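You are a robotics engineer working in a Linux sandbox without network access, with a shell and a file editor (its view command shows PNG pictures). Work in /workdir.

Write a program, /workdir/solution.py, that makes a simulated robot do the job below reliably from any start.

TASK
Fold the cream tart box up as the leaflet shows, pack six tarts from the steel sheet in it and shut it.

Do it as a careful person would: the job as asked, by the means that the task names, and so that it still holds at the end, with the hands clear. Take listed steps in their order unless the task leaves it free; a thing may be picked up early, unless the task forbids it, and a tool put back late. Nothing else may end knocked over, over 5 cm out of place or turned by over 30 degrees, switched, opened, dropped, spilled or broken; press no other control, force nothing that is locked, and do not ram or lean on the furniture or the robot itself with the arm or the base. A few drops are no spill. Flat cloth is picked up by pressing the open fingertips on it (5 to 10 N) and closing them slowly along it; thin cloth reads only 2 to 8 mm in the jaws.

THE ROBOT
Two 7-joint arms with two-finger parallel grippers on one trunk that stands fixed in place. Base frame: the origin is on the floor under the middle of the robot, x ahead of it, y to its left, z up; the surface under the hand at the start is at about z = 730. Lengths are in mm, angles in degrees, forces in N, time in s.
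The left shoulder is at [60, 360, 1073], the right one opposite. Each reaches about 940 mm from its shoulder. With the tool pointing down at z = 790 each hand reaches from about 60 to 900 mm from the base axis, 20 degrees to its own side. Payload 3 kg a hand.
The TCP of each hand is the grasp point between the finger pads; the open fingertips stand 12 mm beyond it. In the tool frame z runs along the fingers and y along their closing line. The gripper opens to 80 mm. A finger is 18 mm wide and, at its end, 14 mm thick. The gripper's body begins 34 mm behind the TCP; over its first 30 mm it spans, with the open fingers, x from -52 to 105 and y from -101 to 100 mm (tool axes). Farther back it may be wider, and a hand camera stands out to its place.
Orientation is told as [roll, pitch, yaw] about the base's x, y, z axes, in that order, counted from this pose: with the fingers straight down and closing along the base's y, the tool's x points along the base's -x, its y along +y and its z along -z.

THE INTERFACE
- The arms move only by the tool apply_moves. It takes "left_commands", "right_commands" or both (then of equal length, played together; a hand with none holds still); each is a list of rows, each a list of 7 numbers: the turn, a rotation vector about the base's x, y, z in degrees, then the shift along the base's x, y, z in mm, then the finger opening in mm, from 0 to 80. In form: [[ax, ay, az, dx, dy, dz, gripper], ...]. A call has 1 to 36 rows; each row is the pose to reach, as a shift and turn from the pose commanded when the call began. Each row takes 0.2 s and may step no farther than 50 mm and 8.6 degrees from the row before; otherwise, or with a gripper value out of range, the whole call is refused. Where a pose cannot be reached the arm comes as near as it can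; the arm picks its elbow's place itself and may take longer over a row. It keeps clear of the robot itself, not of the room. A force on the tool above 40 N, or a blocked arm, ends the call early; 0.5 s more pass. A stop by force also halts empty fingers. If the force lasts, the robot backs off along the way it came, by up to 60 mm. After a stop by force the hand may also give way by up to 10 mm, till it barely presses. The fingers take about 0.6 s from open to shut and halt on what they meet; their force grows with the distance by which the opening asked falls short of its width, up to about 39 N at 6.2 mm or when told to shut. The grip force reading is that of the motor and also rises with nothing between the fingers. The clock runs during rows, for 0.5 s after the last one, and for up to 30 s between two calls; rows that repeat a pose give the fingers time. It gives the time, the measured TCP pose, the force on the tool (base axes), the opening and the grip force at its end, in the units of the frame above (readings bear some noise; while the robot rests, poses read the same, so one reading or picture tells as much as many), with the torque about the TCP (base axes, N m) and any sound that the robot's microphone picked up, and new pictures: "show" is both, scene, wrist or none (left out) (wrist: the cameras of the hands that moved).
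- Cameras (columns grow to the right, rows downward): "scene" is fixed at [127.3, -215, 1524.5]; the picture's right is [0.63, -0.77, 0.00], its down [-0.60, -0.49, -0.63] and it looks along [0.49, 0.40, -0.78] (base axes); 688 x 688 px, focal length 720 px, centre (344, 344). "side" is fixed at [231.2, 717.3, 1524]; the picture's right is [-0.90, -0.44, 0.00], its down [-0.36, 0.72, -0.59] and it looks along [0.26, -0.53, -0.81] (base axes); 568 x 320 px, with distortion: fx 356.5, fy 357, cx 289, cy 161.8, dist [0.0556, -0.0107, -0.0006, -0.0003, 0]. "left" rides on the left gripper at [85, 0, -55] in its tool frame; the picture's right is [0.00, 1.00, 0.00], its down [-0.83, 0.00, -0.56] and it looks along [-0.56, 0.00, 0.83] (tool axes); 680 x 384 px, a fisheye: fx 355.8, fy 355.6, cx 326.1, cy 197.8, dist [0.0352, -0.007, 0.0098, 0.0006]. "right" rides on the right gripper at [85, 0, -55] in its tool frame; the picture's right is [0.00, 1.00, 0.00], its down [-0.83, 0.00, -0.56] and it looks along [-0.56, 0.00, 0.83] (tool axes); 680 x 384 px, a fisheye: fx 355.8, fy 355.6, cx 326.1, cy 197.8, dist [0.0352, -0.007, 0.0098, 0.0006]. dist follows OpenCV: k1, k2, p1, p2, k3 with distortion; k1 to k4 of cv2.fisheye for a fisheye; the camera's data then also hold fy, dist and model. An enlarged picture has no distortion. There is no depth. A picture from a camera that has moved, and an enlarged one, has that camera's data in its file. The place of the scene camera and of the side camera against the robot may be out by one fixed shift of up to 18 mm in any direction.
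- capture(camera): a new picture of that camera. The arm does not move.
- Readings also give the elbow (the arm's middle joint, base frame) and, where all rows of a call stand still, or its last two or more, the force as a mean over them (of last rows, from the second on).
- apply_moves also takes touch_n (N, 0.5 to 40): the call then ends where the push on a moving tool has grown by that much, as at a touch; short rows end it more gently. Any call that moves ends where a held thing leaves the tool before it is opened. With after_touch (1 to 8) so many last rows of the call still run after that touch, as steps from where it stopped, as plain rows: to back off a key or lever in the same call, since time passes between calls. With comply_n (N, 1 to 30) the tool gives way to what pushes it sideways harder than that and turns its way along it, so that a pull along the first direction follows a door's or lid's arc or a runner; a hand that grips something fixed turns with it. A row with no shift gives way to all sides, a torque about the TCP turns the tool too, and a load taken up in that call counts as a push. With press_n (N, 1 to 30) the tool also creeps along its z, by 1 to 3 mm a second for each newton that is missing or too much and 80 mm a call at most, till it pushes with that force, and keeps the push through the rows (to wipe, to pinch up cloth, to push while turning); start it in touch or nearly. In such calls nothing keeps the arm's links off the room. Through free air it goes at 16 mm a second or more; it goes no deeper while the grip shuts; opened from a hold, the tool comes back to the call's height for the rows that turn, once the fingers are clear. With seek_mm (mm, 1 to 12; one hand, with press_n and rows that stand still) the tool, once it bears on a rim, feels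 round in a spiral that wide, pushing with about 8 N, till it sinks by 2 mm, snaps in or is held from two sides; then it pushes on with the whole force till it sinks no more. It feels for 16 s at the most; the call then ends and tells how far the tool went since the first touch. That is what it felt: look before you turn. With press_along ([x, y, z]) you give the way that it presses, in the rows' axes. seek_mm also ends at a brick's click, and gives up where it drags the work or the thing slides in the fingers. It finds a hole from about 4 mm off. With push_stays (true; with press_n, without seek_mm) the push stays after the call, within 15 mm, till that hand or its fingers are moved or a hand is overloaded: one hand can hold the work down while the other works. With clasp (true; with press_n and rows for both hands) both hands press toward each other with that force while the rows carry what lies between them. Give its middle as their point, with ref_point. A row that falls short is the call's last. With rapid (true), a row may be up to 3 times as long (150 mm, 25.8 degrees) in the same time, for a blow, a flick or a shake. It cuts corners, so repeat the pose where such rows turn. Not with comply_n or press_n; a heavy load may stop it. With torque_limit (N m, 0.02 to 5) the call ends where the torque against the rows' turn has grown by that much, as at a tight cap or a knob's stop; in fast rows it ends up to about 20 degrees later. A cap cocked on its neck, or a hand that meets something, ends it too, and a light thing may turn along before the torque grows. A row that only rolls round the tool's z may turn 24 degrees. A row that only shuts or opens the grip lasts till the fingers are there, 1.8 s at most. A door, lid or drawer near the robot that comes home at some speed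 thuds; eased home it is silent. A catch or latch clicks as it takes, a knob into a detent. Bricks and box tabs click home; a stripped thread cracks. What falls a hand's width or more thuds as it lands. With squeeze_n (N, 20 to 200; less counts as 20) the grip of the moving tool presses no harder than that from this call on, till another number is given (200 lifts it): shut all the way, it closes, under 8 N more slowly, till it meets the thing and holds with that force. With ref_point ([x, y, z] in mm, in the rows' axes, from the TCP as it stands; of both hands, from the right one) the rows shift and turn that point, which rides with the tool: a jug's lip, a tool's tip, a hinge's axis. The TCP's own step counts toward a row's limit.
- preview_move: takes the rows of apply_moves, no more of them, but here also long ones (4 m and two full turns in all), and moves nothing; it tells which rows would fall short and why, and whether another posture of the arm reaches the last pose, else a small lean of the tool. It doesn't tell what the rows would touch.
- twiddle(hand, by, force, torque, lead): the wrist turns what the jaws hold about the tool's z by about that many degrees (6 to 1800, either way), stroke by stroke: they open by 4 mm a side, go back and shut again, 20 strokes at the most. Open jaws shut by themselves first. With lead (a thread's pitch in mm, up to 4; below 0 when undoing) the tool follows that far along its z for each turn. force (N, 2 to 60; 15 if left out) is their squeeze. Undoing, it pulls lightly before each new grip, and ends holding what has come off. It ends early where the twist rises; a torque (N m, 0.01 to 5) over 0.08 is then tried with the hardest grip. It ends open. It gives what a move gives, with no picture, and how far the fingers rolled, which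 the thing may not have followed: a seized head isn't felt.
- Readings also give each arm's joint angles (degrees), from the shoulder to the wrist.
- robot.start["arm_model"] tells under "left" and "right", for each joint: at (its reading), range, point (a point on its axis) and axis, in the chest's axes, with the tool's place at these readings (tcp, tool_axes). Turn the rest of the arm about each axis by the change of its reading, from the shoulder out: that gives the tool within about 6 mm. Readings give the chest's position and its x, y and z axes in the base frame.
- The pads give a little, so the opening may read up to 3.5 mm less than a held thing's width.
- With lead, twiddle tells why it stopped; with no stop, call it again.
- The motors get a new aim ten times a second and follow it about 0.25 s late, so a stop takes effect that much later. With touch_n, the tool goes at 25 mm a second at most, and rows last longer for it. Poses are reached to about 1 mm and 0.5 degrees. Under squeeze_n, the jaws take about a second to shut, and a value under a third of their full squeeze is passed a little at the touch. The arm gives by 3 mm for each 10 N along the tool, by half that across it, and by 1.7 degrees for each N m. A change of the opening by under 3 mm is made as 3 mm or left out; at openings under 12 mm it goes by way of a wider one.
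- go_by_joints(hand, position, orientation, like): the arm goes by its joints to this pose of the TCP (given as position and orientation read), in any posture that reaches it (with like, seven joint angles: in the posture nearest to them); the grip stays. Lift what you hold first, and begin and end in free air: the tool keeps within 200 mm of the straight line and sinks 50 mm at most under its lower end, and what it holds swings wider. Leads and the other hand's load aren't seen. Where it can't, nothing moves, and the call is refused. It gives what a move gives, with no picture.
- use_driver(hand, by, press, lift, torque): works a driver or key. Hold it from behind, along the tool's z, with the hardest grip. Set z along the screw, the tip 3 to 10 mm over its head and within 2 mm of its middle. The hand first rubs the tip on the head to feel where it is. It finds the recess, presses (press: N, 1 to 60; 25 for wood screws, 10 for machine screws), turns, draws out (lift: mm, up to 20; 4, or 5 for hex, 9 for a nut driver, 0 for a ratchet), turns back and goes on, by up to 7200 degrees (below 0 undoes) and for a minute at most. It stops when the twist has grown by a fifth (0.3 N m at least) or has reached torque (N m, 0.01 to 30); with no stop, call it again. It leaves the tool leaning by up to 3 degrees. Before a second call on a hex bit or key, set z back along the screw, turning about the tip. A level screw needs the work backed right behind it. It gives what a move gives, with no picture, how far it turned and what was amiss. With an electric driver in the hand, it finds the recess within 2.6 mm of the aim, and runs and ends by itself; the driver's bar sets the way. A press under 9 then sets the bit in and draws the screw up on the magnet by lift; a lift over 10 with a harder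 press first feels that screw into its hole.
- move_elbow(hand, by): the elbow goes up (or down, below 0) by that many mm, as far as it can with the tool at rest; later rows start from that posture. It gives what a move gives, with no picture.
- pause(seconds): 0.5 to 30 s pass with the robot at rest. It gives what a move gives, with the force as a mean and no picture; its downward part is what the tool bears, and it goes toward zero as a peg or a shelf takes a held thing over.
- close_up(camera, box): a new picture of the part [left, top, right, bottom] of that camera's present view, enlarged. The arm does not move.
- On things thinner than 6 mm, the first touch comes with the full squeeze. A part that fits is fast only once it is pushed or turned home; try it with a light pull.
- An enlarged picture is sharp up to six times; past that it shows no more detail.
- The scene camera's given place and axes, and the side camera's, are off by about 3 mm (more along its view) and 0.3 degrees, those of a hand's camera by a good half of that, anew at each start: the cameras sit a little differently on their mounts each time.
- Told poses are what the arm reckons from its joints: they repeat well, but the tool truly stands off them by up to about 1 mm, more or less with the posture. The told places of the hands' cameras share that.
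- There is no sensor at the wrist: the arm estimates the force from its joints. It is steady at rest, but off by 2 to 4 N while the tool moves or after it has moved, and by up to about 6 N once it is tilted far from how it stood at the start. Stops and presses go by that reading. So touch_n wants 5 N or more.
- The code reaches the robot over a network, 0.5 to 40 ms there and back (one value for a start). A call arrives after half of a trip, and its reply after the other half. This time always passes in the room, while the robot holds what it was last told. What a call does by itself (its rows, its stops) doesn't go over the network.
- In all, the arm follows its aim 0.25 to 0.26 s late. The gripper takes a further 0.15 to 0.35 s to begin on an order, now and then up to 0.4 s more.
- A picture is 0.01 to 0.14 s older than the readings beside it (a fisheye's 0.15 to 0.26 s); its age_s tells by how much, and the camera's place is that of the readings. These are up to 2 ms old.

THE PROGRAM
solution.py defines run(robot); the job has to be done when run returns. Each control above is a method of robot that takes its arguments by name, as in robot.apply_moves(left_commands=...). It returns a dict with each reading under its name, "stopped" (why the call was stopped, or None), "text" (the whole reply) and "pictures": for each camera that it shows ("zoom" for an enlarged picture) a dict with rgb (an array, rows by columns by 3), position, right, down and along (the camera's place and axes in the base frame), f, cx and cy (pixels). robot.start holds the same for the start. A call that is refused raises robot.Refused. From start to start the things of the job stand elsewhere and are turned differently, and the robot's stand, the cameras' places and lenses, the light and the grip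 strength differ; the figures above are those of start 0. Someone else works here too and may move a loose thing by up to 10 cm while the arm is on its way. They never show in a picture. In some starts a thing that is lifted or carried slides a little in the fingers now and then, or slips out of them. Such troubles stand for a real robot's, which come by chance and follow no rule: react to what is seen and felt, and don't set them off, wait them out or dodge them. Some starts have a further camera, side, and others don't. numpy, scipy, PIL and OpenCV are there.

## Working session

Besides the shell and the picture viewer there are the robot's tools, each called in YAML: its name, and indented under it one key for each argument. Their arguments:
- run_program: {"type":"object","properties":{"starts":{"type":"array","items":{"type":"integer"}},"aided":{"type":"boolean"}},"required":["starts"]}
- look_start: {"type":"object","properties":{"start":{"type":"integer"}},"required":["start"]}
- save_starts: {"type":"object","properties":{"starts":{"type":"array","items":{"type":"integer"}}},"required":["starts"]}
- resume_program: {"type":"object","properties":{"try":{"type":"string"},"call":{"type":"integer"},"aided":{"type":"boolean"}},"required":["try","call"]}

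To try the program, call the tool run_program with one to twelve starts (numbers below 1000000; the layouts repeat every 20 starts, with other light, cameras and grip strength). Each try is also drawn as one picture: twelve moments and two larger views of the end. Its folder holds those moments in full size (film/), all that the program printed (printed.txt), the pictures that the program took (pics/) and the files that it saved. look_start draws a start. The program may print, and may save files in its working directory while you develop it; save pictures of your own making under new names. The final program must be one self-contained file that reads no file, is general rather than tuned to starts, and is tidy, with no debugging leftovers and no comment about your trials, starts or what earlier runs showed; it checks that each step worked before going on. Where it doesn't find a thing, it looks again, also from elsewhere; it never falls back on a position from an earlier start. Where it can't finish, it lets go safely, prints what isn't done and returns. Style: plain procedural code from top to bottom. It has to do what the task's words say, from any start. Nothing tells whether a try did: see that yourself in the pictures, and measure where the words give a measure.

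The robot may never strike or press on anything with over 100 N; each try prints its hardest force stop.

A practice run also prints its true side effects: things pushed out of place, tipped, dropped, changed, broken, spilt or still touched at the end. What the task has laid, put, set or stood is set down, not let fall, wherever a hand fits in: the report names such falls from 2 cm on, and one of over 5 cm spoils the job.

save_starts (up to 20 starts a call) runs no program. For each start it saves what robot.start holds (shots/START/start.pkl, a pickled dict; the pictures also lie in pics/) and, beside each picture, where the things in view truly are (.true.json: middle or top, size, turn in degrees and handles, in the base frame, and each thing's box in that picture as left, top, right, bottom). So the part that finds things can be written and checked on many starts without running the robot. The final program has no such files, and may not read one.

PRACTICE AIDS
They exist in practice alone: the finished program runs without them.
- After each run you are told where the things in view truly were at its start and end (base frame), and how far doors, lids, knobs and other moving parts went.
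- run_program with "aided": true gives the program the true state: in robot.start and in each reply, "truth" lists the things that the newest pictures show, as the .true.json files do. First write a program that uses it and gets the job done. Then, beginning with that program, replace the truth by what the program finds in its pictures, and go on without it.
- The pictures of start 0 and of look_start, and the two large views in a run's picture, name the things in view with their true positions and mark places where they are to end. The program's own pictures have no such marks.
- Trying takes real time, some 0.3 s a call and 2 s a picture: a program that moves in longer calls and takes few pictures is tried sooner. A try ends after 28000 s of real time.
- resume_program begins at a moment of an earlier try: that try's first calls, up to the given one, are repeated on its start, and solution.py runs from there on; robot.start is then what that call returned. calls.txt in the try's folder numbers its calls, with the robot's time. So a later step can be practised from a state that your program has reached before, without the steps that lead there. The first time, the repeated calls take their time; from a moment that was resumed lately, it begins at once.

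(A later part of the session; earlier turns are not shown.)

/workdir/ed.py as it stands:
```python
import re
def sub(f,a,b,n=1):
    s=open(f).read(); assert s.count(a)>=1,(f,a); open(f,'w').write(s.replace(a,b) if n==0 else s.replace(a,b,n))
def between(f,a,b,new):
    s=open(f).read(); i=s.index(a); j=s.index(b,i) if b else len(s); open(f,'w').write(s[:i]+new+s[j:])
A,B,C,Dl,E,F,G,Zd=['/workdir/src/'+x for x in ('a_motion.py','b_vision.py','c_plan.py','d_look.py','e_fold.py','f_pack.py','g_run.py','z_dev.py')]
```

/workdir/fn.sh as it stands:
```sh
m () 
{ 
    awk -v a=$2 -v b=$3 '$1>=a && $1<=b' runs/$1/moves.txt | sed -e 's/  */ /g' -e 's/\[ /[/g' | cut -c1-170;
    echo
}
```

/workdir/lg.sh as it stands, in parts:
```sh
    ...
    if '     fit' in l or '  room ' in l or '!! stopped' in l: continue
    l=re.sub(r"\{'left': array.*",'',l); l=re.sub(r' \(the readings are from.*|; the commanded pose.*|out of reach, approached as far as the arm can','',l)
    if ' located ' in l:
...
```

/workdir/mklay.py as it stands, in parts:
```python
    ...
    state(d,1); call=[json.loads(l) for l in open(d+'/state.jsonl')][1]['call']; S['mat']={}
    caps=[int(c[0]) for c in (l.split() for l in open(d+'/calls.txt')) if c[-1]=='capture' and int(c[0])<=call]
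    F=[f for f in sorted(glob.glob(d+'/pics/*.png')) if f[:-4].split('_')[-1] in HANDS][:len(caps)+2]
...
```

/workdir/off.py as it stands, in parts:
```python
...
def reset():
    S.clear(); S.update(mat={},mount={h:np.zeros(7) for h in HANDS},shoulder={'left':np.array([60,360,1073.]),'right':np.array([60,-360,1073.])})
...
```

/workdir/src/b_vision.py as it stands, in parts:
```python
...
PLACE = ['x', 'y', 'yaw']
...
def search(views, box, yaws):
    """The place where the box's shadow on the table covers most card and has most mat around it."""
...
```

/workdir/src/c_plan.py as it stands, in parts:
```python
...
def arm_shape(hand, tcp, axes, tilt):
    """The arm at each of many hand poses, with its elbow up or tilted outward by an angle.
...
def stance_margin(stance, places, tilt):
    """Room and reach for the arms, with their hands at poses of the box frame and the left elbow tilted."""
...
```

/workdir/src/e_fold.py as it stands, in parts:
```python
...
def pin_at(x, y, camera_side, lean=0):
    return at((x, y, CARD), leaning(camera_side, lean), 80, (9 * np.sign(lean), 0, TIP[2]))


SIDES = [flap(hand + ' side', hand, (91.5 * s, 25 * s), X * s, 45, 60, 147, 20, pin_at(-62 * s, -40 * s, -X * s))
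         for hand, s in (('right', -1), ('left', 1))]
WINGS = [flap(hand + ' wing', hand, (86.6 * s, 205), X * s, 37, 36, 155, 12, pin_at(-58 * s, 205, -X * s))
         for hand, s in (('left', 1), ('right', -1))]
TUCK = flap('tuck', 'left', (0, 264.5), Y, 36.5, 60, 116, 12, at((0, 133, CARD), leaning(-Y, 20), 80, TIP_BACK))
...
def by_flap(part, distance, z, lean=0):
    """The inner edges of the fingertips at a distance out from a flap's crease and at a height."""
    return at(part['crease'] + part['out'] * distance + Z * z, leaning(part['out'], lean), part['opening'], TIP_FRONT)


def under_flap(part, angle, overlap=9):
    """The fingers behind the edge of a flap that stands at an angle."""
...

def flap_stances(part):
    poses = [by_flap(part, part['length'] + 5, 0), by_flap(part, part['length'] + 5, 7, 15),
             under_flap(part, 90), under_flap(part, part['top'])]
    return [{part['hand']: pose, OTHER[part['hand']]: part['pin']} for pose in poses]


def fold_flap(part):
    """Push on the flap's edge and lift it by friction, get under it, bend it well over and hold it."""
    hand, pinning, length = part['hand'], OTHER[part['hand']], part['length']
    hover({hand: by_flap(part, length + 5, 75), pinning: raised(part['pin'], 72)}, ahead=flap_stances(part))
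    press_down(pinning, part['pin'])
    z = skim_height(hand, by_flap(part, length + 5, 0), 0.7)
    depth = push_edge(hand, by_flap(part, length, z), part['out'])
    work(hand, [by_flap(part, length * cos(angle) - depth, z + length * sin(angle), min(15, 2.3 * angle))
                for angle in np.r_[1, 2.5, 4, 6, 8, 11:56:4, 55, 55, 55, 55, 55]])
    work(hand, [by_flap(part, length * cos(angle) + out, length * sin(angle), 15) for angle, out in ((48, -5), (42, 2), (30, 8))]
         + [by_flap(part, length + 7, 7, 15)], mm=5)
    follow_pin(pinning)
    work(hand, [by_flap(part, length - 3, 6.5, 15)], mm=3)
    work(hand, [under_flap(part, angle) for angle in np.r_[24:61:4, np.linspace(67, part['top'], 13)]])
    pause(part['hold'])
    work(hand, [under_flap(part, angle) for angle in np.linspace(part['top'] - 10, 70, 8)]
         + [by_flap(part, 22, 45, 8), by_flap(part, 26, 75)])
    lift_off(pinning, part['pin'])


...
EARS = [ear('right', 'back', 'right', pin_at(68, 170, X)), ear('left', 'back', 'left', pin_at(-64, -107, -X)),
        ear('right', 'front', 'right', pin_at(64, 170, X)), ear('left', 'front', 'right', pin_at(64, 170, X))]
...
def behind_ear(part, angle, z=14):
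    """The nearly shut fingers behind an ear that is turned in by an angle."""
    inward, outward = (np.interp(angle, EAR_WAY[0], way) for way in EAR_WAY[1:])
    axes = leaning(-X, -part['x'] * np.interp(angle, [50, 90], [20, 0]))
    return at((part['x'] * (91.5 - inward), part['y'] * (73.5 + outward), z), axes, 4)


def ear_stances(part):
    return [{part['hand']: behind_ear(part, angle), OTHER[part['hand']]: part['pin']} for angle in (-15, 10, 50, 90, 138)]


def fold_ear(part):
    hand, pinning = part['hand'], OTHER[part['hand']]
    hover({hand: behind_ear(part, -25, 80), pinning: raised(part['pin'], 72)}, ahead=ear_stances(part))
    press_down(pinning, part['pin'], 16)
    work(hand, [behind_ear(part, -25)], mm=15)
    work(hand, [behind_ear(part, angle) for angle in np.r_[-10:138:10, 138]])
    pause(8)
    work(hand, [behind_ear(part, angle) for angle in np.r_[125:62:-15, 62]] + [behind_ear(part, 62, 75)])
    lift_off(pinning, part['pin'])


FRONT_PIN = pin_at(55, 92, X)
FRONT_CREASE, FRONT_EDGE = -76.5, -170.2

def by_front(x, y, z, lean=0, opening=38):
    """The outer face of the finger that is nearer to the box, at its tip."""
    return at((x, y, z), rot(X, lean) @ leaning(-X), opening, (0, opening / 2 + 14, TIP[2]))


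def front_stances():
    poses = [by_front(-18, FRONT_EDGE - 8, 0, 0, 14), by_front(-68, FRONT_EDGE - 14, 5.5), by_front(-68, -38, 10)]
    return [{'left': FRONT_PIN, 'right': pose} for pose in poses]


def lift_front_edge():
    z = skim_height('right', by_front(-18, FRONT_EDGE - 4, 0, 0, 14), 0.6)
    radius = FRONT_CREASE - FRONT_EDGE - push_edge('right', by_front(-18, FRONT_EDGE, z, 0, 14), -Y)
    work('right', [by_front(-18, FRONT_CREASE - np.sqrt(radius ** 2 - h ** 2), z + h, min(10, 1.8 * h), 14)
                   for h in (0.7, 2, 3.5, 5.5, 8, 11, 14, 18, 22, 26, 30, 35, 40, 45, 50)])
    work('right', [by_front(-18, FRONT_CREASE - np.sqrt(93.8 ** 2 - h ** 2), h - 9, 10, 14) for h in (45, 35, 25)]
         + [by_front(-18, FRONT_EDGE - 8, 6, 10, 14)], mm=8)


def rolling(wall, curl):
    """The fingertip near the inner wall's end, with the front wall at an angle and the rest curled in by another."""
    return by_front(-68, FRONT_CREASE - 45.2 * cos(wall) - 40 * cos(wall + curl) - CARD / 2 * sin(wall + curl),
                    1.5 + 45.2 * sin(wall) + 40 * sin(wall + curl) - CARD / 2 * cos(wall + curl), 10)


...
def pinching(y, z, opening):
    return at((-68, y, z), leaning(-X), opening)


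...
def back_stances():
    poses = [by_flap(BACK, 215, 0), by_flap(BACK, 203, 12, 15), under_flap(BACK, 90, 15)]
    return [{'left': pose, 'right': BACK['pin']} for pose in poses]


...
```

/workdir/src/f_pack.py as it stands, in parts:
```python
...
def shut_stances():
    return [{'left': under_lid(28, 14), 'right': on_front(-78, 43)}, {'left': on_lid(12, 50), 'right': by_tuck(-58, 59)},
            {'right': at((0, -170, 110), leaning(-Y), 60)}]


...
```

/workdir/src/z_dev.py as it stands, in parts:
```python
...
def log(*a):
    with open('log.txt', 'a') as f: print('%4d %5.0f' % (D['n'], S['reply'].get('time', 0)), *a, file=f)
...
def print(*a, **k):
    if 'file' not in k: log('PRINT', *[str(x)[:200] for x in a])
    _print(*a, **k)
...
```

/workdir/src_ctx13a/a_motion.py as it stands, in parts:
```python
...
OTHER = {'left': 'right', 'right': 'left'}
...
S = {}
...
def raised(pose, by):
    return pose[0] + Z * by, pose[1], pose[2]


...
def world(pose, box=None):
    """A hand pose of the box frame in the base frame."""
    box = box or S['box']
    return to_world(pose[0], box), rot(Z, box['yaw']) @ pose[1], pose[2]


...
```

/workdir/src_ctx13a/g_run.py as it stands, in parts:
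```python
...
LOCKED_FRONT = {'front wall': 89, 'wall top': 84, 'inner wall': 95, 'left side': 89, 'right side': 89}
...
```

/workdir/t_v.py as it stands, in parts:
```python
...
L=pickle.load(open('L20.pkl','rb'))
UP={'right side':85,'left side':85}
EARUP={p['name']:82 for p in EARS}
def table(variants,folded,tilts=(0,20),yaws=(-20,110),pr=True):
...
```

```bash
cd /workdir && cat > t_g6.py <<'EOF'
from t_v import *
import re
ST={1:flap_stances(SIDES[0]),2:flap_stances(SIDES[1]),7:front_stances(),8:flap_stances(WINGS[0]),9:flap_stances(WINGS[1]),10:flap_stances(TUCK),11:back_stances(),13:shut_stances()}
ST.update({3+i:ear_stances(p) for i,p in enumerate(EARS)})
rows=[]
for d in sorted(glob.glob('runs/099*')+glob.glob('runs/100*')):
    s=int(d.split('start')[1]); reset(); S.update(L[s]); step=0; place=None; cur=None
    mv={int(l.split()[0]):l for l in open(d+'/moves.txt')}
    for l in open(d+'/log.txt'):
        w=l.split()
        if ' STEP ' in l: step=int(w[3])
        if ' located ' in l or '  survey (' in l:
            place=[float(x) for x in re.search(r'\(([-\d.]+) ([-\d.]+) ([-\d.]+)\)',l).groups()]; cur=None
        if '  room ' in l and step in ST:
            call=int(w[0]); pd=[mv[c] for c in range(call,call+12) if c in mv and ('press_down' in mv[c] or 'pinch_side' in mv[c] or 'shut_lid' in mv[c])]
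            ey=float(re.search(r'ey (-?\d+)',pd[0])[1]) if pd else None
            tilt=0
            if ey is not None:
                q=world(ST[step][0]['left'],dict(zip(PLACE,place)))
                tilt=min(range(-10,60,2),key=lambda t:abs(arm_shape('left',q[0][None],q[1][None],t)[0][0,1]-ey))
            m=[min(stance_margin(st,np.array([place]),t)[0] for st in ST[step]) for t in (0,tilt)]
            cur=[s,step,call,tilt,*m,'']; rows.append(cur)
        if cur and 'short by' in l and not cur[-1]: cur[-1]=re.search(r'\(row \d+: (.{0,40})',l)[1]
        if cur and 'blocked' in l: cur[-1]+=' BLOCKED'
seen=set()
for r in sorted(rows,key=lambda r:r[5]):
    if (r[5]<12 or r[-1]) and (r[0],r[1],r[-1],round(r[5]/5)) not in seen:
        seen.add((r[0],r[1],r[-1],round(r[5]/5))); print('s%d st%d c%d tilt %d m0 %.0f m %.0f %s'%tuple(r))
print(len(rows))
EOF
python3 t_g6.py
```

```text
s55 st3 c97 tilt -4 m0 -14 m -40 the arm would meet the other arm; short 
s53 st8 c220 tilt 12 m0 -12 m -36 
s40 st8 c269 tilt 0 m0 -34 m -34 
s42 st8 c259 tilt 8 m0 -3 m -31 
s50 st8 c229 tilt 16 m0 -14 m -23 
s42 st6 c178 tilt 0 m0 -19 m -19 
s48 st6 c156 tilt 0 m0 -16 m -16 
s49 st6 c169 tilt 0 m0 -13 m -13 
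s45 st3 c96 tilt 56 m0 -36 m -10  BLOCKED BLOCKED BLOCKED BLOCKED BLOCKED BLOCKED BLOCKED BLOCKED BLOCKED BLOCKED BLOCKED BLOCKED BLOCKED BLOCKED BLOCKED BLOCKED BLOCKED BLOCKED BLOCKED BLOCKED BLOCKED BLOCKED BLOCKED BLOCKED BLOCKED BLOCKED BLOCKED BLOCKED
s48 st9 c258 tilt -2 m0 -8 m -8 joint 4 at its end (1 is at the shoulder
s53 st5 c135 tilt 0 m0 -8 m -8 
s56 st5 c106 tilt -2 m0 -8 m -8 
s57 st5 c109 tilt -2 m0 -8 m -8 
s44 st8 c273 tilt 0 m0 -6 m -6 the arm would meet the robot's body; sho
s51 st7 c226 tilt -2 m0 25 m -5 the arm would meet the other arm; short 
s44 st7 c171 tilt 0 m0 -5 m -5 the arm would meet the other arm; short 
s46 st6 c131 tilt -2 m0 10 m -4 
s54 st6 c140 tilt -2 m0 -2 m -2 the arm is stretched; short by 7.0 mm an
s54 st6 c171 tilt -2 m0 -2 m -2 the arm is stretched; short by 14.0 mm a
s44 st5 c140 tilt 0 m0 -2 m -2 
s40 st13 c585 tilt -2 m0 -2 m -2 
s48 st8 c235 tilt -2 m0 -1 m -1 the arm would meet the other arm; short 
s47 st5 c143 tilt 0 m0 0 m 0 
s44 st3 c107 tilt 44 m0 -59 m 1 
s45 st1 c21 tilt 36 m0 -20 m 3 
s40 st9 c290 tilt 2 m0 4 m 4 
s53 st6 c151 tilt 0 m0 4 m 4 
s57 st8 c192 tilt 16 m0 -27 m 4 
s57 st1 c11 tilt 36 m0 4 m 4 
s57 st9 c215 tilt 14 m0 4 m 4 
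s40 st6 c179 tilt -2 m0 5 m 5 
s49 st9 c285 tilt 0 m0 5 m 5 
s50 st6 c147 tilt 0 m0 6 m 6 
s40 st7 c248 tilt 0 m0 6 m 6 
s45 st2 c59 tilt 36 m0 -15 m 7 
s57 st2 c38 tilt 44 m0 -15 m 9 
s43 st6 c171 tilt 0 m0 10 m 10 
s53 st9 c244 tilt 0 m0 10 m 10 
s48 st9 c267 tilt 0 m0 10 m 10 joint 4 at its end (1 is at the shoulder
s52 st6 c204 tilt -2 m0 11 m 11 
s47 st3 c96 tilt 26 m0 -39 m 11 
s46 st7 c211 tilt 0 m0 11 m 11 
s53 st7 c167 tilt 0 m0 11 m 11 the arm would meet the other arm; short 
s58 st6 c158 tilt 0 m0 11 m 11 
s42 st7 c238 tilt 0 m0 12 m 12 
s51 st7 c171 tilt 0 m0 12 m 12 the arm would meet the other arm; short 
s51 st7 c191 tilt 0 m0 13 m 13 the arm would meet the other arm; short 
s42 st9 c282 tilt 14 m0 -22 m 14 the arm would meet the robot's body; sho
s42 st9 c485 tilt 16 m0 20 m 14 the arm would meet the other arm; short 
s43 st9 c270 tilt 12 m0 20 m 14 the arm would meet the robot's body; sho
s43 st9 c408 tilt 14 m0 -12 m 14 the arm would meet the other arm; short 
s42 st3 c105 tilt 46 m0 -63 m 17 the arm would meet the other arm; short 
s48 st3 c94 tilt 46 m0 -65 m 18 the arm would meet the other arm; short 
s54 st7 c197 tilt -2 m0 20 m 20 the arm would meet the other arm; short 
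s47 st7 c175 tilt 0 m0 21 m 21 the arm would meet the other arm; short 
s56 st7 c150 tilt 0 m0 23 m 23 the arm would meet the other arm; short 
s54 st7 c236 tilt 0 m0 23 m 23 the arm would meet the other arm; short 
s46 st3 c69 tilt 46 m0 -63 m 26 the arm would meet the other arm; short 
s58 st7 c207 tilt 0 m0 32 m 32 the arm would meet the other arm; short 
s58 st7 c173 tilt 0 m0 35 m 35 the arm would meet the other arm; short 
247
```

```bash
cd /workdir && . fn.sh; for x in "099_start42 105 135" "100_start48 94 120" "099_start46 69 100" "099_start42 282 300" "099_start43 270 300" "099_start42 485 515" "099_start43 408 440" "100_start48 235 282"; do set -- $x; echo "== $1"; awk -v a=$2 -v b=$3 '$1>=a && $1<=b && /short by/' runs/$1/log.txt | sed 's/out of reach, approached as far as the arm can//g' | head -3 | while read c t rest; do echo "$c $rest" | cut -c1-150; m $1 $c $c | head -1; done; done
```

```text
== 099_start42
117 !!  ['right hand : row 8 (row 8: the arm would meet the other arm; short by 8.0 mm and 0.0 degrees)']
117 260.8 fold_ear L [67.8 170. 3.1] F [-2.7 3.8 18. ] g80.0/0.0 sw 56 ey 632 | R* [-65.2 112.3 67.1] F [-1.7 -0.6 -1.8] g3.1/0.0 sw 13 ey -86 | 
== 100_start48
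106 !!  ['right hand : row 8 (row 8: the arm would meet the other arm; short by 10.0 mm and 0.0 degrees)']
106 242.0 fold_ear L [68.2 168.6 3.5] F [-0.9 -0. 12.6] g79.9/0.1 sw 56 ey 634 | R* [-65.9 111.9 64.1] F [0.2 -0.7 1.8] g4.1/0.1 sw 11 ey -76 | 
== 099_start46
81 !!  ['right hand : row 8 (row 8: the arm would meet the other arm; short by 9.0 mm and 0.0 degrees)']
81 201.1 fold_ear L [68.2 169. 3.2] F [-0.1 -0.6 16.1] g79.8/0.1 sw 54 ey 626 | R* [-64.5 112.2 66.5] F [3.6 1.4 -0.1] g3.6/0.0 sw 13 ey -90 | 
== 099_start42
== 099_start43
290 !!  ["left hand : row 3 (row 3: the arm would meet the robot's body; short by 13.0 mm and 0.0 degrees)"]
290 622.3 lift_off L* [58.1 205.6 50.8] F [1.2 -0.5 -2. ] g79.8/0.1 sw 46 ey 476 | R [-120.8 205.4 74.7] F [-0. 0.9 0.4] g36.3/0.1 sw 5 ey -126 | 
291 !!  ['left hand : row 6 (row 6: the arm would meet the other arm; short by 6.0 mm and 0.0 degrees)']
291 624.6 let_go L* [58. 205.2 68.4] F [0.3 -0.2 -1.2] g79.8/0.1 sw 16 ey 404 | R* [-121.5 205.1 87. ] F [-1.4 1.4 0.7] g36.3/0.0 sw 5 ey -130 | 
== 099_start42
507 !!  ['left hand : row 4 (row 4: the arm would meet the other arm; short by 13.0 mm and 0.0 degrees)']
507 1067.4 lift_off L* [57.6 206. 69.5] F [-1.2 1.3 -0.6] g79.6/0.1 sw 19 ey 417 | R [-120.6 204.4 75.2] F [-1. 0.9 -0.9] g35.9/0.0 sw 8 ey -120 | 
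== 099_start43
430 !!  ['left hand : row 4 (row 4: the arm would meet the other arm; short by 12.0 mm and 0.0 degrees)']
430 935.8 lift_off L* [58.3 205.3 70. ] F [1.5 0. -1.6] g79.8/0.1 sw 14 ey 401 | R [-121.2 205.3 74.8] F [-1.5 1.4 0.1] g36.3/0.0 sw 9 ey -134 | 
== 100_start48
253 !!  ['right hand : row 2 (row 2: the arm would meet the other arm; short by 6.0 mm and 0.0 degrees)']
253 542.9 lift_off L [121.8 204.7 74.9] F [0.7 0.4 -0.3] g35.1/0.1 sw -12 ey 351 | R* [-56.1 204.2 2.8] F [-3.9 0.1 18.8] g79.9/0.2 sw 0 ey -99 | 
262 !!  ['left hand : row 1 (row 1: joint 4 at its end (1 is at the shoulder); short by 5.0 mm and 0.0 degrees)']
262 556.7 press_down L* [58.1 204.8 66.8] F [1.8 1.1 -0.2] g79.9/0.1 sw -12 ey 336 | R [-137.4 204.8 75.6] F [-0.6 0.4 1.8] g36.2/0.0 sw 0 ey -159 | 
263 !!  ['left hand : row 7 (row 7: the arm would meet the other arm; short by 8.0 mm and 0.0 degrees)']
263 558.6 let_go L* [57.9 205.2 81.3] F [1.5 0.1 -0.9] g79.9/0.1 sw -26 ey 300 | R* [-137.6 205. 89.6] F [-1. 1.2 -0.6] g36.2/0.1 sw 0 ey -166 | 
```

```bash
cd /workdir && python3 - <<'EOF'
from ed import *
between(E,'def flap_stances(part):','def fold_flap','''def pinned(part, poses):
    """The stances of a fold: the working hand at each of its poses with the other on the card, and both lifted."""
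    hand, pinning = part['hand'], OTHER[part['hand']]
    return ([{hand: pose, pinning: part['pin']} for pose in poses]
            + [{hand: pose, pinning: raised(part['pin'], 80)} for pose in (poses[0], poses[-1])])


def flap_stances(part):
    edge = part['length'] + 5
    return pinned(part, [by_flap(part, edge, 75), by_flap(part, edge, 0), by_flap(part, edge, 7, 15),
                         under_flap(part, part['top']), by_flap(part, 26, 75)])


''')
between(E,'def ear_stances(part):','def fold_ear','''def ear_stances(part):
    return pinned(part, [behind_ear(part, -25, 80)] + [behind_ear(part, angle) for angle in (-15, 10, 50, 90, 138)]
                  + [behind_ear(part, 62, 75)])


''')
between(E,'def front_stances():','def lift_front_edge','''def front_stances(part):
    return pinned(part, [by_front(-18, FRONT_EDGE - 14, 80, 0, 14), by_front(-18, FRONT_EDGE - 8, 0, 0, 14),
                         by_front(-68, FRONT_EDGE - 14, 5.5), rolling(90, 20), rolling(90, 55), by_front(-68, -38, 10),
                         pinching(-74, 90, 30)])


''')
sub(E,"FRONT_PIN = pin_at(55, 92, X)","FRONT_PIN = pin_at(55, 92, X)\nFRONT = {'hand': 'right', 'pin': FRONT_PIN}")
EOF
sed -i 's/front_stances()/front_stances(FRONT)/g' t_v.py t_g6.py; sed -i "s/if cur and 'blocked' in l: cur\[-1\]+=' BLOCKED'/if cur and 'blocked' in l: cur[-1]=' BLOCKED'/; s/r\[5\]<12 or r\[-1\]/r[5]<0 or r[-1]/" t_g6.py; python3 t_g6.py
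```

```text
s55 st3 c97 tilt -4 m0 -25 m -40 the arm would meet the other arm; short 
s40 st8 c269 tilt -2 m0 -34 m -29 
s48 st9 c258 tilt -2 m0 -20 m -20 joint 4 at its end (1 is at the shoulder
s51 st7 c226 tilt -2 m0 6 m -20 the arm would meet the other arm; short 
s44 st7 c171 tilt 0 m0 -20 m -20 the arm would meet the other arm; short 
s42 st6 c178 tilt 0 m0 -19 m -19 
s48 st6 c156 tilt 0 m0 -16 m -16 
s42 st7 c238 tilt 0 m0 -13 m -13 
s49 st6 c169 tilt 0 m0 -13 m -13 
s46 st7 c211 tilt 0 m0 -12 m -12 
s50 st7 c208 tilt 0 m0 -12 m -12 
s42 st8 c259 tilt 20 m0 -39 m -11 
s48 st7 c213 tilt 0 m0 -10 m -10 
s40 st7 c248 tilt 0 m0 -10 m -10 
s45 st3 c96 tilt 56 m0 -36 m -10  BLOCKED
s48 st9 c285 tilt 0 m0 -9 m -9 joint 4 at its end (1 is at the shoulder
s49 st7 c229 tilt 0 m0 -9 m -9 
s43 st7 c225 tilt 0 m0 -8 m -8 
s53 st5 c135 tilt 0 m0 -8 m -8 
s56 st5 c106 tilt -2 m0 -8 m -8 
s57 st5 c109 tilt -2 m0 -8 m -8 
s54 st7 c197 tilt -2 m0 1 m -7 the arm would meet the other arm; short 
s44 st8 c273 tilt 6 m0 -14 m -6 the arm would meet the robot's body; sho
s46 st6 c131 tilt -2 m0 9 m -4 
s53 st7 c198 tilt 0 m0 -4 m -4 
s54 st6 c140 tilt -2 m0 -4 m -4 the arm is stretched; short by 7.0 mm an
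s54 st6 c171 tilt -2 m0 -3 m -3 the arm is stretched; short by 14.0 mm a
s57 st7 c140 tilt -2 m0 25 m -3 
s48 st8 c235 tilt 2 m0 -4 m -3 the arm would meet the other arm; short 
s54 st7 c252 tilt 0 m0 -2 m -2 the arm would meet the other arm; short 
s44 st5 c140 tilt 0 m0 -2 m -2 
s54 st7 c265 tilt 0 m0 -2 m -2 
s40 st13 c585 tilt -2 m0 -2 m -2 
s51 st7 c171 tilt 0 m0 -1 m -1 the arm would meet the other arm; short 
s58 st7 c207 tilt 0 m0 4 m 4 the arm would meet the other arm; short 
s51 st7 c191 tilt 0 m0 6 m 6 the arm would meet the other arm; short 
s48 st3 c94 tilt 46 m0 -65 m 6 the arm would meet the other arm; short 
s56 st7 c150 tilt 0 m0 10 m 10 the arm would meet the other arm; short 
s42 st3 c105 tilt 46 m0 -63 m 10 the arm would meet the other arm; short 
s53 st7 c167 tilt 0 m0 11 m 11 the arm would meet the other arm; short 
s46 st3 c69 tilt 46 m0 -63 m 13 the arm would meet the other arm; short 
s42 st9 c282 tilt 14 m0 -39 m 14 the arm would meet the robot's body; sho
s42 st9 c485 tilt 16 m0 -36 m 14 the arm would meet the other arm; short 
s43 st9 c270 tilt 12 m0 -28 m 14 the arm would meet the robot's body; sho
s43 st9 c408 tilt 14 m0 -25 m 14 the arm would meet the other arm; short 
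s47 st7 c175 tilt 0 m0 21 m 21 the arm would meet the other arm; short 
247
```

```bash
cd /workdir && cat > t_v2.py <<'EOF'
from t_v import *
def V(part,pins,st): return [('%s'%(p,),st({**part,'pin':pin_at(p[0],p[1],{'X':X,'-X':-X,'Y':Y,'-Y':-Y}[p[2]],p[3])})) for p in pins]
t=time.time(); T=(0,15,28)
print('right side'); table(V(SIDES[0],[(62,40,'X',0),(62,40,'X',18)],flap_stances),{},T)
print('left side'); table(V(SIDES[1],[(-62,-40,'-X',0),(-62,-40,'-X',18)],flap_stances),{'right side':85},T)
print('rbe'); table(V(EARS[0],[(68,170,'X',0),(68,235,'X',0),(68,235,'X',20),(25,240,'Y',0),(25,240,'Y',20)],ear_stances),UP,T[:2])
print('front'); table(V(FRONT,[(55,92,'X',0),(60,102,'X',0)],front_stances),UP,T)
F_={**UP,**EARUP,**LOCKED_FRONT}
print('lw'); table(V(WINGS[0],[(-58,205,'-X',0),(-58,155,'-X',0),(-58,205,'-X',18)],flap_stances),F_,T[:2])
print('rw'); table(V(WINGS[1],[(58,205,'X',0),(58,250,'X',0),(58,235,'X',18)],flap_stances),F_,T[:2])
print(time.time()-t)
EOF
export OMP_NUM_THREADS=1 OPENBLAS_NUM_THREADS=1; python3 t_v2.py
```

```text
right side
                            40  41  42  43  44  45  46  47  48  49  50  51  52  53  54  55  56  57  58  59
(62, 40, 'X', 0) t0         30  14   8  17  20   5  47  47  12  15  12  45  30  37  43  13  60  59  30  49 | min 5
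(62, 40, 'X', 0) t15        32  34  33  38  23   9  44  44  26  34  32  44  38  44  50  24  50  50  33  50 | min 9
(62, 40, 'X', 0) t28        32  31  32  32  24  15  38  38  26  32  28  38  38  38  44  24  38  38  32  44 | min 15
(62, 40, 'X', 18) t0        32  33  39  39  24  15  40  40  26  38  32  40  39  39  40  29  44  44  34  41 | min 15
(62, 40, 'X', 18) t15       32  33  37  44  24  15  51  50  26  37  32  52  44  50  52  29  60  62  34  54 | min 15
(62, 40, 'X', 18) t28       32  33  39  48  24  15  57  56  26  41  32  56  55  56  53  29  60  54  34  52 | min 15
left side
                            40  41  42  43  44  45  46  47  48  49  50  51  52  53  54  55  56  57  58  59
(-62, -40, '-X', 0) t0      17  11  11  11  10  11  21  26  10  10  11  31  14  25  27  11  31  29  10  35 | min 10
(-62, -40, '-X', 0) t15     37  12  14  23  18   2  44  33  15  15  12  47  31  40  50  14  50  50  30  50 | min 2
(-62, -40, '-X', 0) t28     36  27  28  27  23  17  44  42  26  32  27  44  38  44  49  22  44  44  37  44 | min 17
(-62, -40, '-X', 18) t0     38  34  35  35  24  16  50  45  34  35  33  51  42  49  53  34  54  56  37  51 | min 16
(-62, -40, '-X', 18) t15    44  34  38  35  25  16  56  56  35  42  37  56  50  56  60  32  56  56  50  56 | min 16
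(-62, -40, '-X', 18) t28    44  35  38  38  25  16  49  50  38  38  38  44  44  44  50  37  50  50  44  49 | min 16
rbe
                            40  41  42  43  44  45  46  47  48  49  50  51  52  53  54  55  56  57  58  59
(68, 170, 'X', 0) t0        -0   0   2  18  10   1  29  31   0   4   1  31  23  31  24   1  30  31   7  17 | min -0
(68, 170, 'X', 0) t15       27  17  14  26  21   5  31  31   8  19  11  31  31  31  31   8  31  31  26  31 | min 5
(68, 235, 'X', 0) t0         2  11   9  23  11   1  28  27   7  12   9  33  32  29  22   1  32  36  12  16 | min 1
(68, 235, 'X', 0) t15       22  19  20  32  31  17  38  38  21  25  26  38  36  38  34  22  38  38  32  38 | min 17
(68, 235, 'X', 20) t0       22  18  20  23  21  18  23  23  20  21  21  23  22  23  23  19  23  23  22  22 | min 18
(68, 235, 'X', 20) t15      39  18  23  31  28  22  54  43  24  26  25  54  42  43  60  23  54  50  35  58 | min 18
(25, 240, 'Y', 0) t0        -8  -0   1  12   7   1  17  19  -0  -0   1  19  19  19  16   1  19  19  -3  13 | min -8
(25, 240, 'Y', 0) t15        9  19  16  19  19  13  19  19  18  19  19  19  19  19  19  19  19  19  19  19 | min 9
(25, 240, 'Y', 20) t0       26  19  29  30  30  26  30  30  30  30  30  30  30  30  27  29  30  30  30  30 | min 19
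(25, 240, 'Y', 20) t15      26  19  23  28  28  18  28  28  24  27  28  28  28  28  28  24  28  28  28  28 | min 18
front
                            40  41  42  43  44  45  46  47  48  49  50  51  52  53  54  55  56  57  58  59
(55, 92, 'X', 0) t0         20  13  26  39  32  25  41  48  23  28  19  49  49  53  27  28  50  49  24  34 | min 13
(55, 92, 'X', 0) t15        41  38  38  44  44  38  44  44  38  38  38  50  49  50  41  38  50  50  44  50 | min 38
(55, 92, 'X', 0) t28        38  32  32  36  32  32  38  38  32  38  32  44  38  44  38  32  44  44  38  44 | min 32
(60, 102, 'X', 0) t0        22  15  25  41  33  29  45  49  23  28  21  52  52  54  28  29  51  52  27  38 | min 15
(60, 102, 'X', 0) t15       43  38  38  44  42  38  50  44  38  44  38  50  50  50  41  38  50  50  44  50 | min 38
(60, 102, 'X', 0) t28       38  37  38  38  32  32  44  38  36  38  32  44  43  44  38  32  44  44  38  44 | min 32
lw
                            40  41  42  43  44  45  46  47  48  49  50  51  52  53  54  55  56  57  58  59
(-58, 205, '-X', 0) t0      -8   0   0   0  -0  -6  -5   0   0   0   0  -5   0   0   2   0  -5   0  -5  -8 | min -8
(-58, 205, '-X', 0) t15      4   0  10  10   0   8  16  27   0   0   8  23  11  17  29  10  21  30  -1  32 | min -1
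(-58, 155, '-X', 0) t0      -2   0   1   1   0   1  -1   0  -1  -1   1   5   1   1   3   1   4   5  -1   7 | min -2
(-58, 155, '-X', 0) t15     23  20  20  25  18  14  32  32  20  20  20  32  26  32  38  20  35  35  25  35 | min 14
(-58, 205, '-X', 18) t0     34  34  34  34  34  25  40  41  32  34  35  40  36  38  40  33  41  40  35  40 | min 25
(-58, 205, '-X', 18) t15    38  32  32  34  32  23  38  44  29  32  30  44  38  41  44  26  44  44  32  44 | min 23
rw
                            40  41  42  43  44  45  46  47  48  49  50  51  52  53  54  55  56  57  58  59
(58, 205, 'X', 0) t0         5  13  10  15   8   3  33  54   5  14   5  30  27  54  38   5  38  51  12  30 | min 3
(58, 205, 'X', 0) t15        5  14  20  26   8  12  32  44  13  20  15  30  26  32  43  15  38  38  13  30 | min 5
(58, 250, 'X', 0) t0        -7  -1   2  10   1  -3  17  60  -3   3  -3  24  19  45  26  -3  29  50  -5  14 | min -7
(58, 250, 'X', 0) t15       -5   2  20  21  11   3  21  38   1  11  20  24  30  33  28  14  32  32  -5  14 | min -5
(58, 235, 'X', 18) t0       23  24  31  34  26  18  31  34  28  30  30  31  35  37  26  29  31  35  22  26 | min 18
(58, 235, 'X', 18) t15      24  25  28  23  22  18  34  44  22  27  25  31  32  36  41  26  36  37  25  33 | min 18
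89.55965113639832
```

```bash
cd /workdir && grep -n "preview" -B1 -A3 src/t_guard.py src/t_guard2.py | head -40; grep -h "" $(grep -l preview_move runs/*/calls.txt | head -3 | sed 's/calls.txt/printed.txt/') | head -12 | cut -c1-330; grep -h "short by" runs/099*/log.txt runs/100*/log.txt | sed -E 's/.*(left|right) hand out/out/; s/[0-9.]+/#/g' | sort | uniq -c
```

```text
src/t_guard.py-3-    begin(robot)
src/t_guard.py:4:    def preview(W):
src/t_guard.py-5-        args={}
src/t_guard.py-6-        for h,P in W.items():
src/t_guard.py-7-            p0,r0,_=S['aim'][h]
src/t_guard.py-8-            args[h+'_commands']=[np.r_[Rotation.from_matrix(R@r0.T).as_rotvec(degrees=True),p-p0,g].tolist() for p,R,g in P]
src/t_guard.py:9:        t=robot.preview_move(**args)['text']
src/t_guard.py-10-        m=re.findall(r'(left|right) hand would fall short.*?\(row (\d+): (.*?); short',t)
src/t_guard.py-11-        return sorted((int(r),h,w) for h,r,w in m)
src/t_guard.py-12-    go({'left':above(480,330,290,-120),'right':above(440,-50,290,60)},270)
--
src/t_guard.py-26-            W={h:[raised(P[0],100)]+P for h,P in W.items()}
src/t_guard.py:27:            m=preview(W)
src/t_guard.py-28-            if m:
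src/t_guard.py-29-                y=ys[max(0,m[0][0]-2)]; why='' if 'other arm' in m[0][2] else '('+m[0][2][-18:]+')'
src/t_guard.py-30-                mm=arms_margin(s['left'],s['right'],np.array([[*c,y]]))[0]
--
src/t_guard2.py-19-        except robot.Refused as e: print('refused',str(e)[:100])
src/t_guard2.py:20:    def preview(h,P):
src/t_guard2.py-21-        p0,r0,_=S['aim'][h]
src/t_guard2.py:22:        t=robot.preview_move(**{h+'_commands':[np.r_[Rotation.from_matrix(R@r0.T).as_rotvec(degrees=True),p-p0,g].tolist() for p,R,g in P]})['text']
src/t_guard2.py-23-        m=re.findall(r'(left|right) hand would fall short.*?\(row (\d+): (.*?); short',t)
src/t_guard2.py-24-        return sorted((int(r),w) for h,r,w in m)
src/t_guard2.py-25-    st=[]
--
src/t_guard2.py-55-                e=rot(Z,turn)@d; offs=np.arange(-50,111,5.)
src/t_guard2.py:56:                m=preview(hand,[W[1]]*0+[(W[2][0]+e*k,W[2][1],W[2][2]) for k in offs])
src/t_guard2.py-57-                k=offs[m[0][0]-1] if m else None
src/t_guard2.py-58-                line.append(('%d'%k+('' if 'other arm' in m[0][1] else '?')) if m else 'ok')
src/t_guard2.py-59-                out.append(dict(name=name,hand=hand,box=box,q={h:S['reply'][h+'_joint angles'] for h in HANDS},k=k,e=e,p=W[2][0],R=W[2][1],why=m[0][1] if m else None))
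252 -30 {'stopped': None, 'text': 'left hand would fall short: row 3, 4 (row 3: joint 1, 7 at its end (1 is at the shoulder); short by 21.0 mm and 82.0 degrees; another posture of the arm reaches the last pose)', 'left hand would fall short': 'row 3, 4 (row 3: joint 1, 7 at its end (1 is at the shoulder); short by 21.0 mm and 82
252 -60 {'stopped': None, 'text': 'left hand would fall short: row 2, 3, 4 (row 2: the arm would meet the other arm; short by 7.0 mm and 6.0 degrees; another posture of the arm reaches the last pose)\nright hand would fall short: row 2 (row 2: the arm would meet the other arm; short by 21.0 mm and 0.0 degrees; another posture of
time: 9.5
left_position: [645.8, 251.8, 772.4]
left_orientation: [-0.1, 0.1, 179.9]
left_contact_force: [-0.3, 0.4, 1.0]
left_ft_torque: [0.04, -0.03, 0.12]
left_finger_gap: 59.8
left_finger_force: 0.0
left_joint angles: [-8.1, 38.2, 17.7, 114.7, -22.2, 30.2, -154.7]
left_elbow: [317.9, 371.1, 1273.0]
right_position: [419.9, -150.0, 900.2]
      6 out of reach, approached as far as the arm can: row # (row #: joint # at its end (# is at the shoulder); short by # mm and # degrees)']
      3 out of reach, approached as far as the arm can: row # (row #: the arm is stretched; short by # mm and # degrees)']
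     44 out of reach, approached as far as the arm can: row # (row #: the arm would meet the other arm; short by # mm and # degrees)']
     72 out of reach, approached as far as the arm can: row # (row #: the arm would meet the robot's body; short by # mm and # degrees)"]
```

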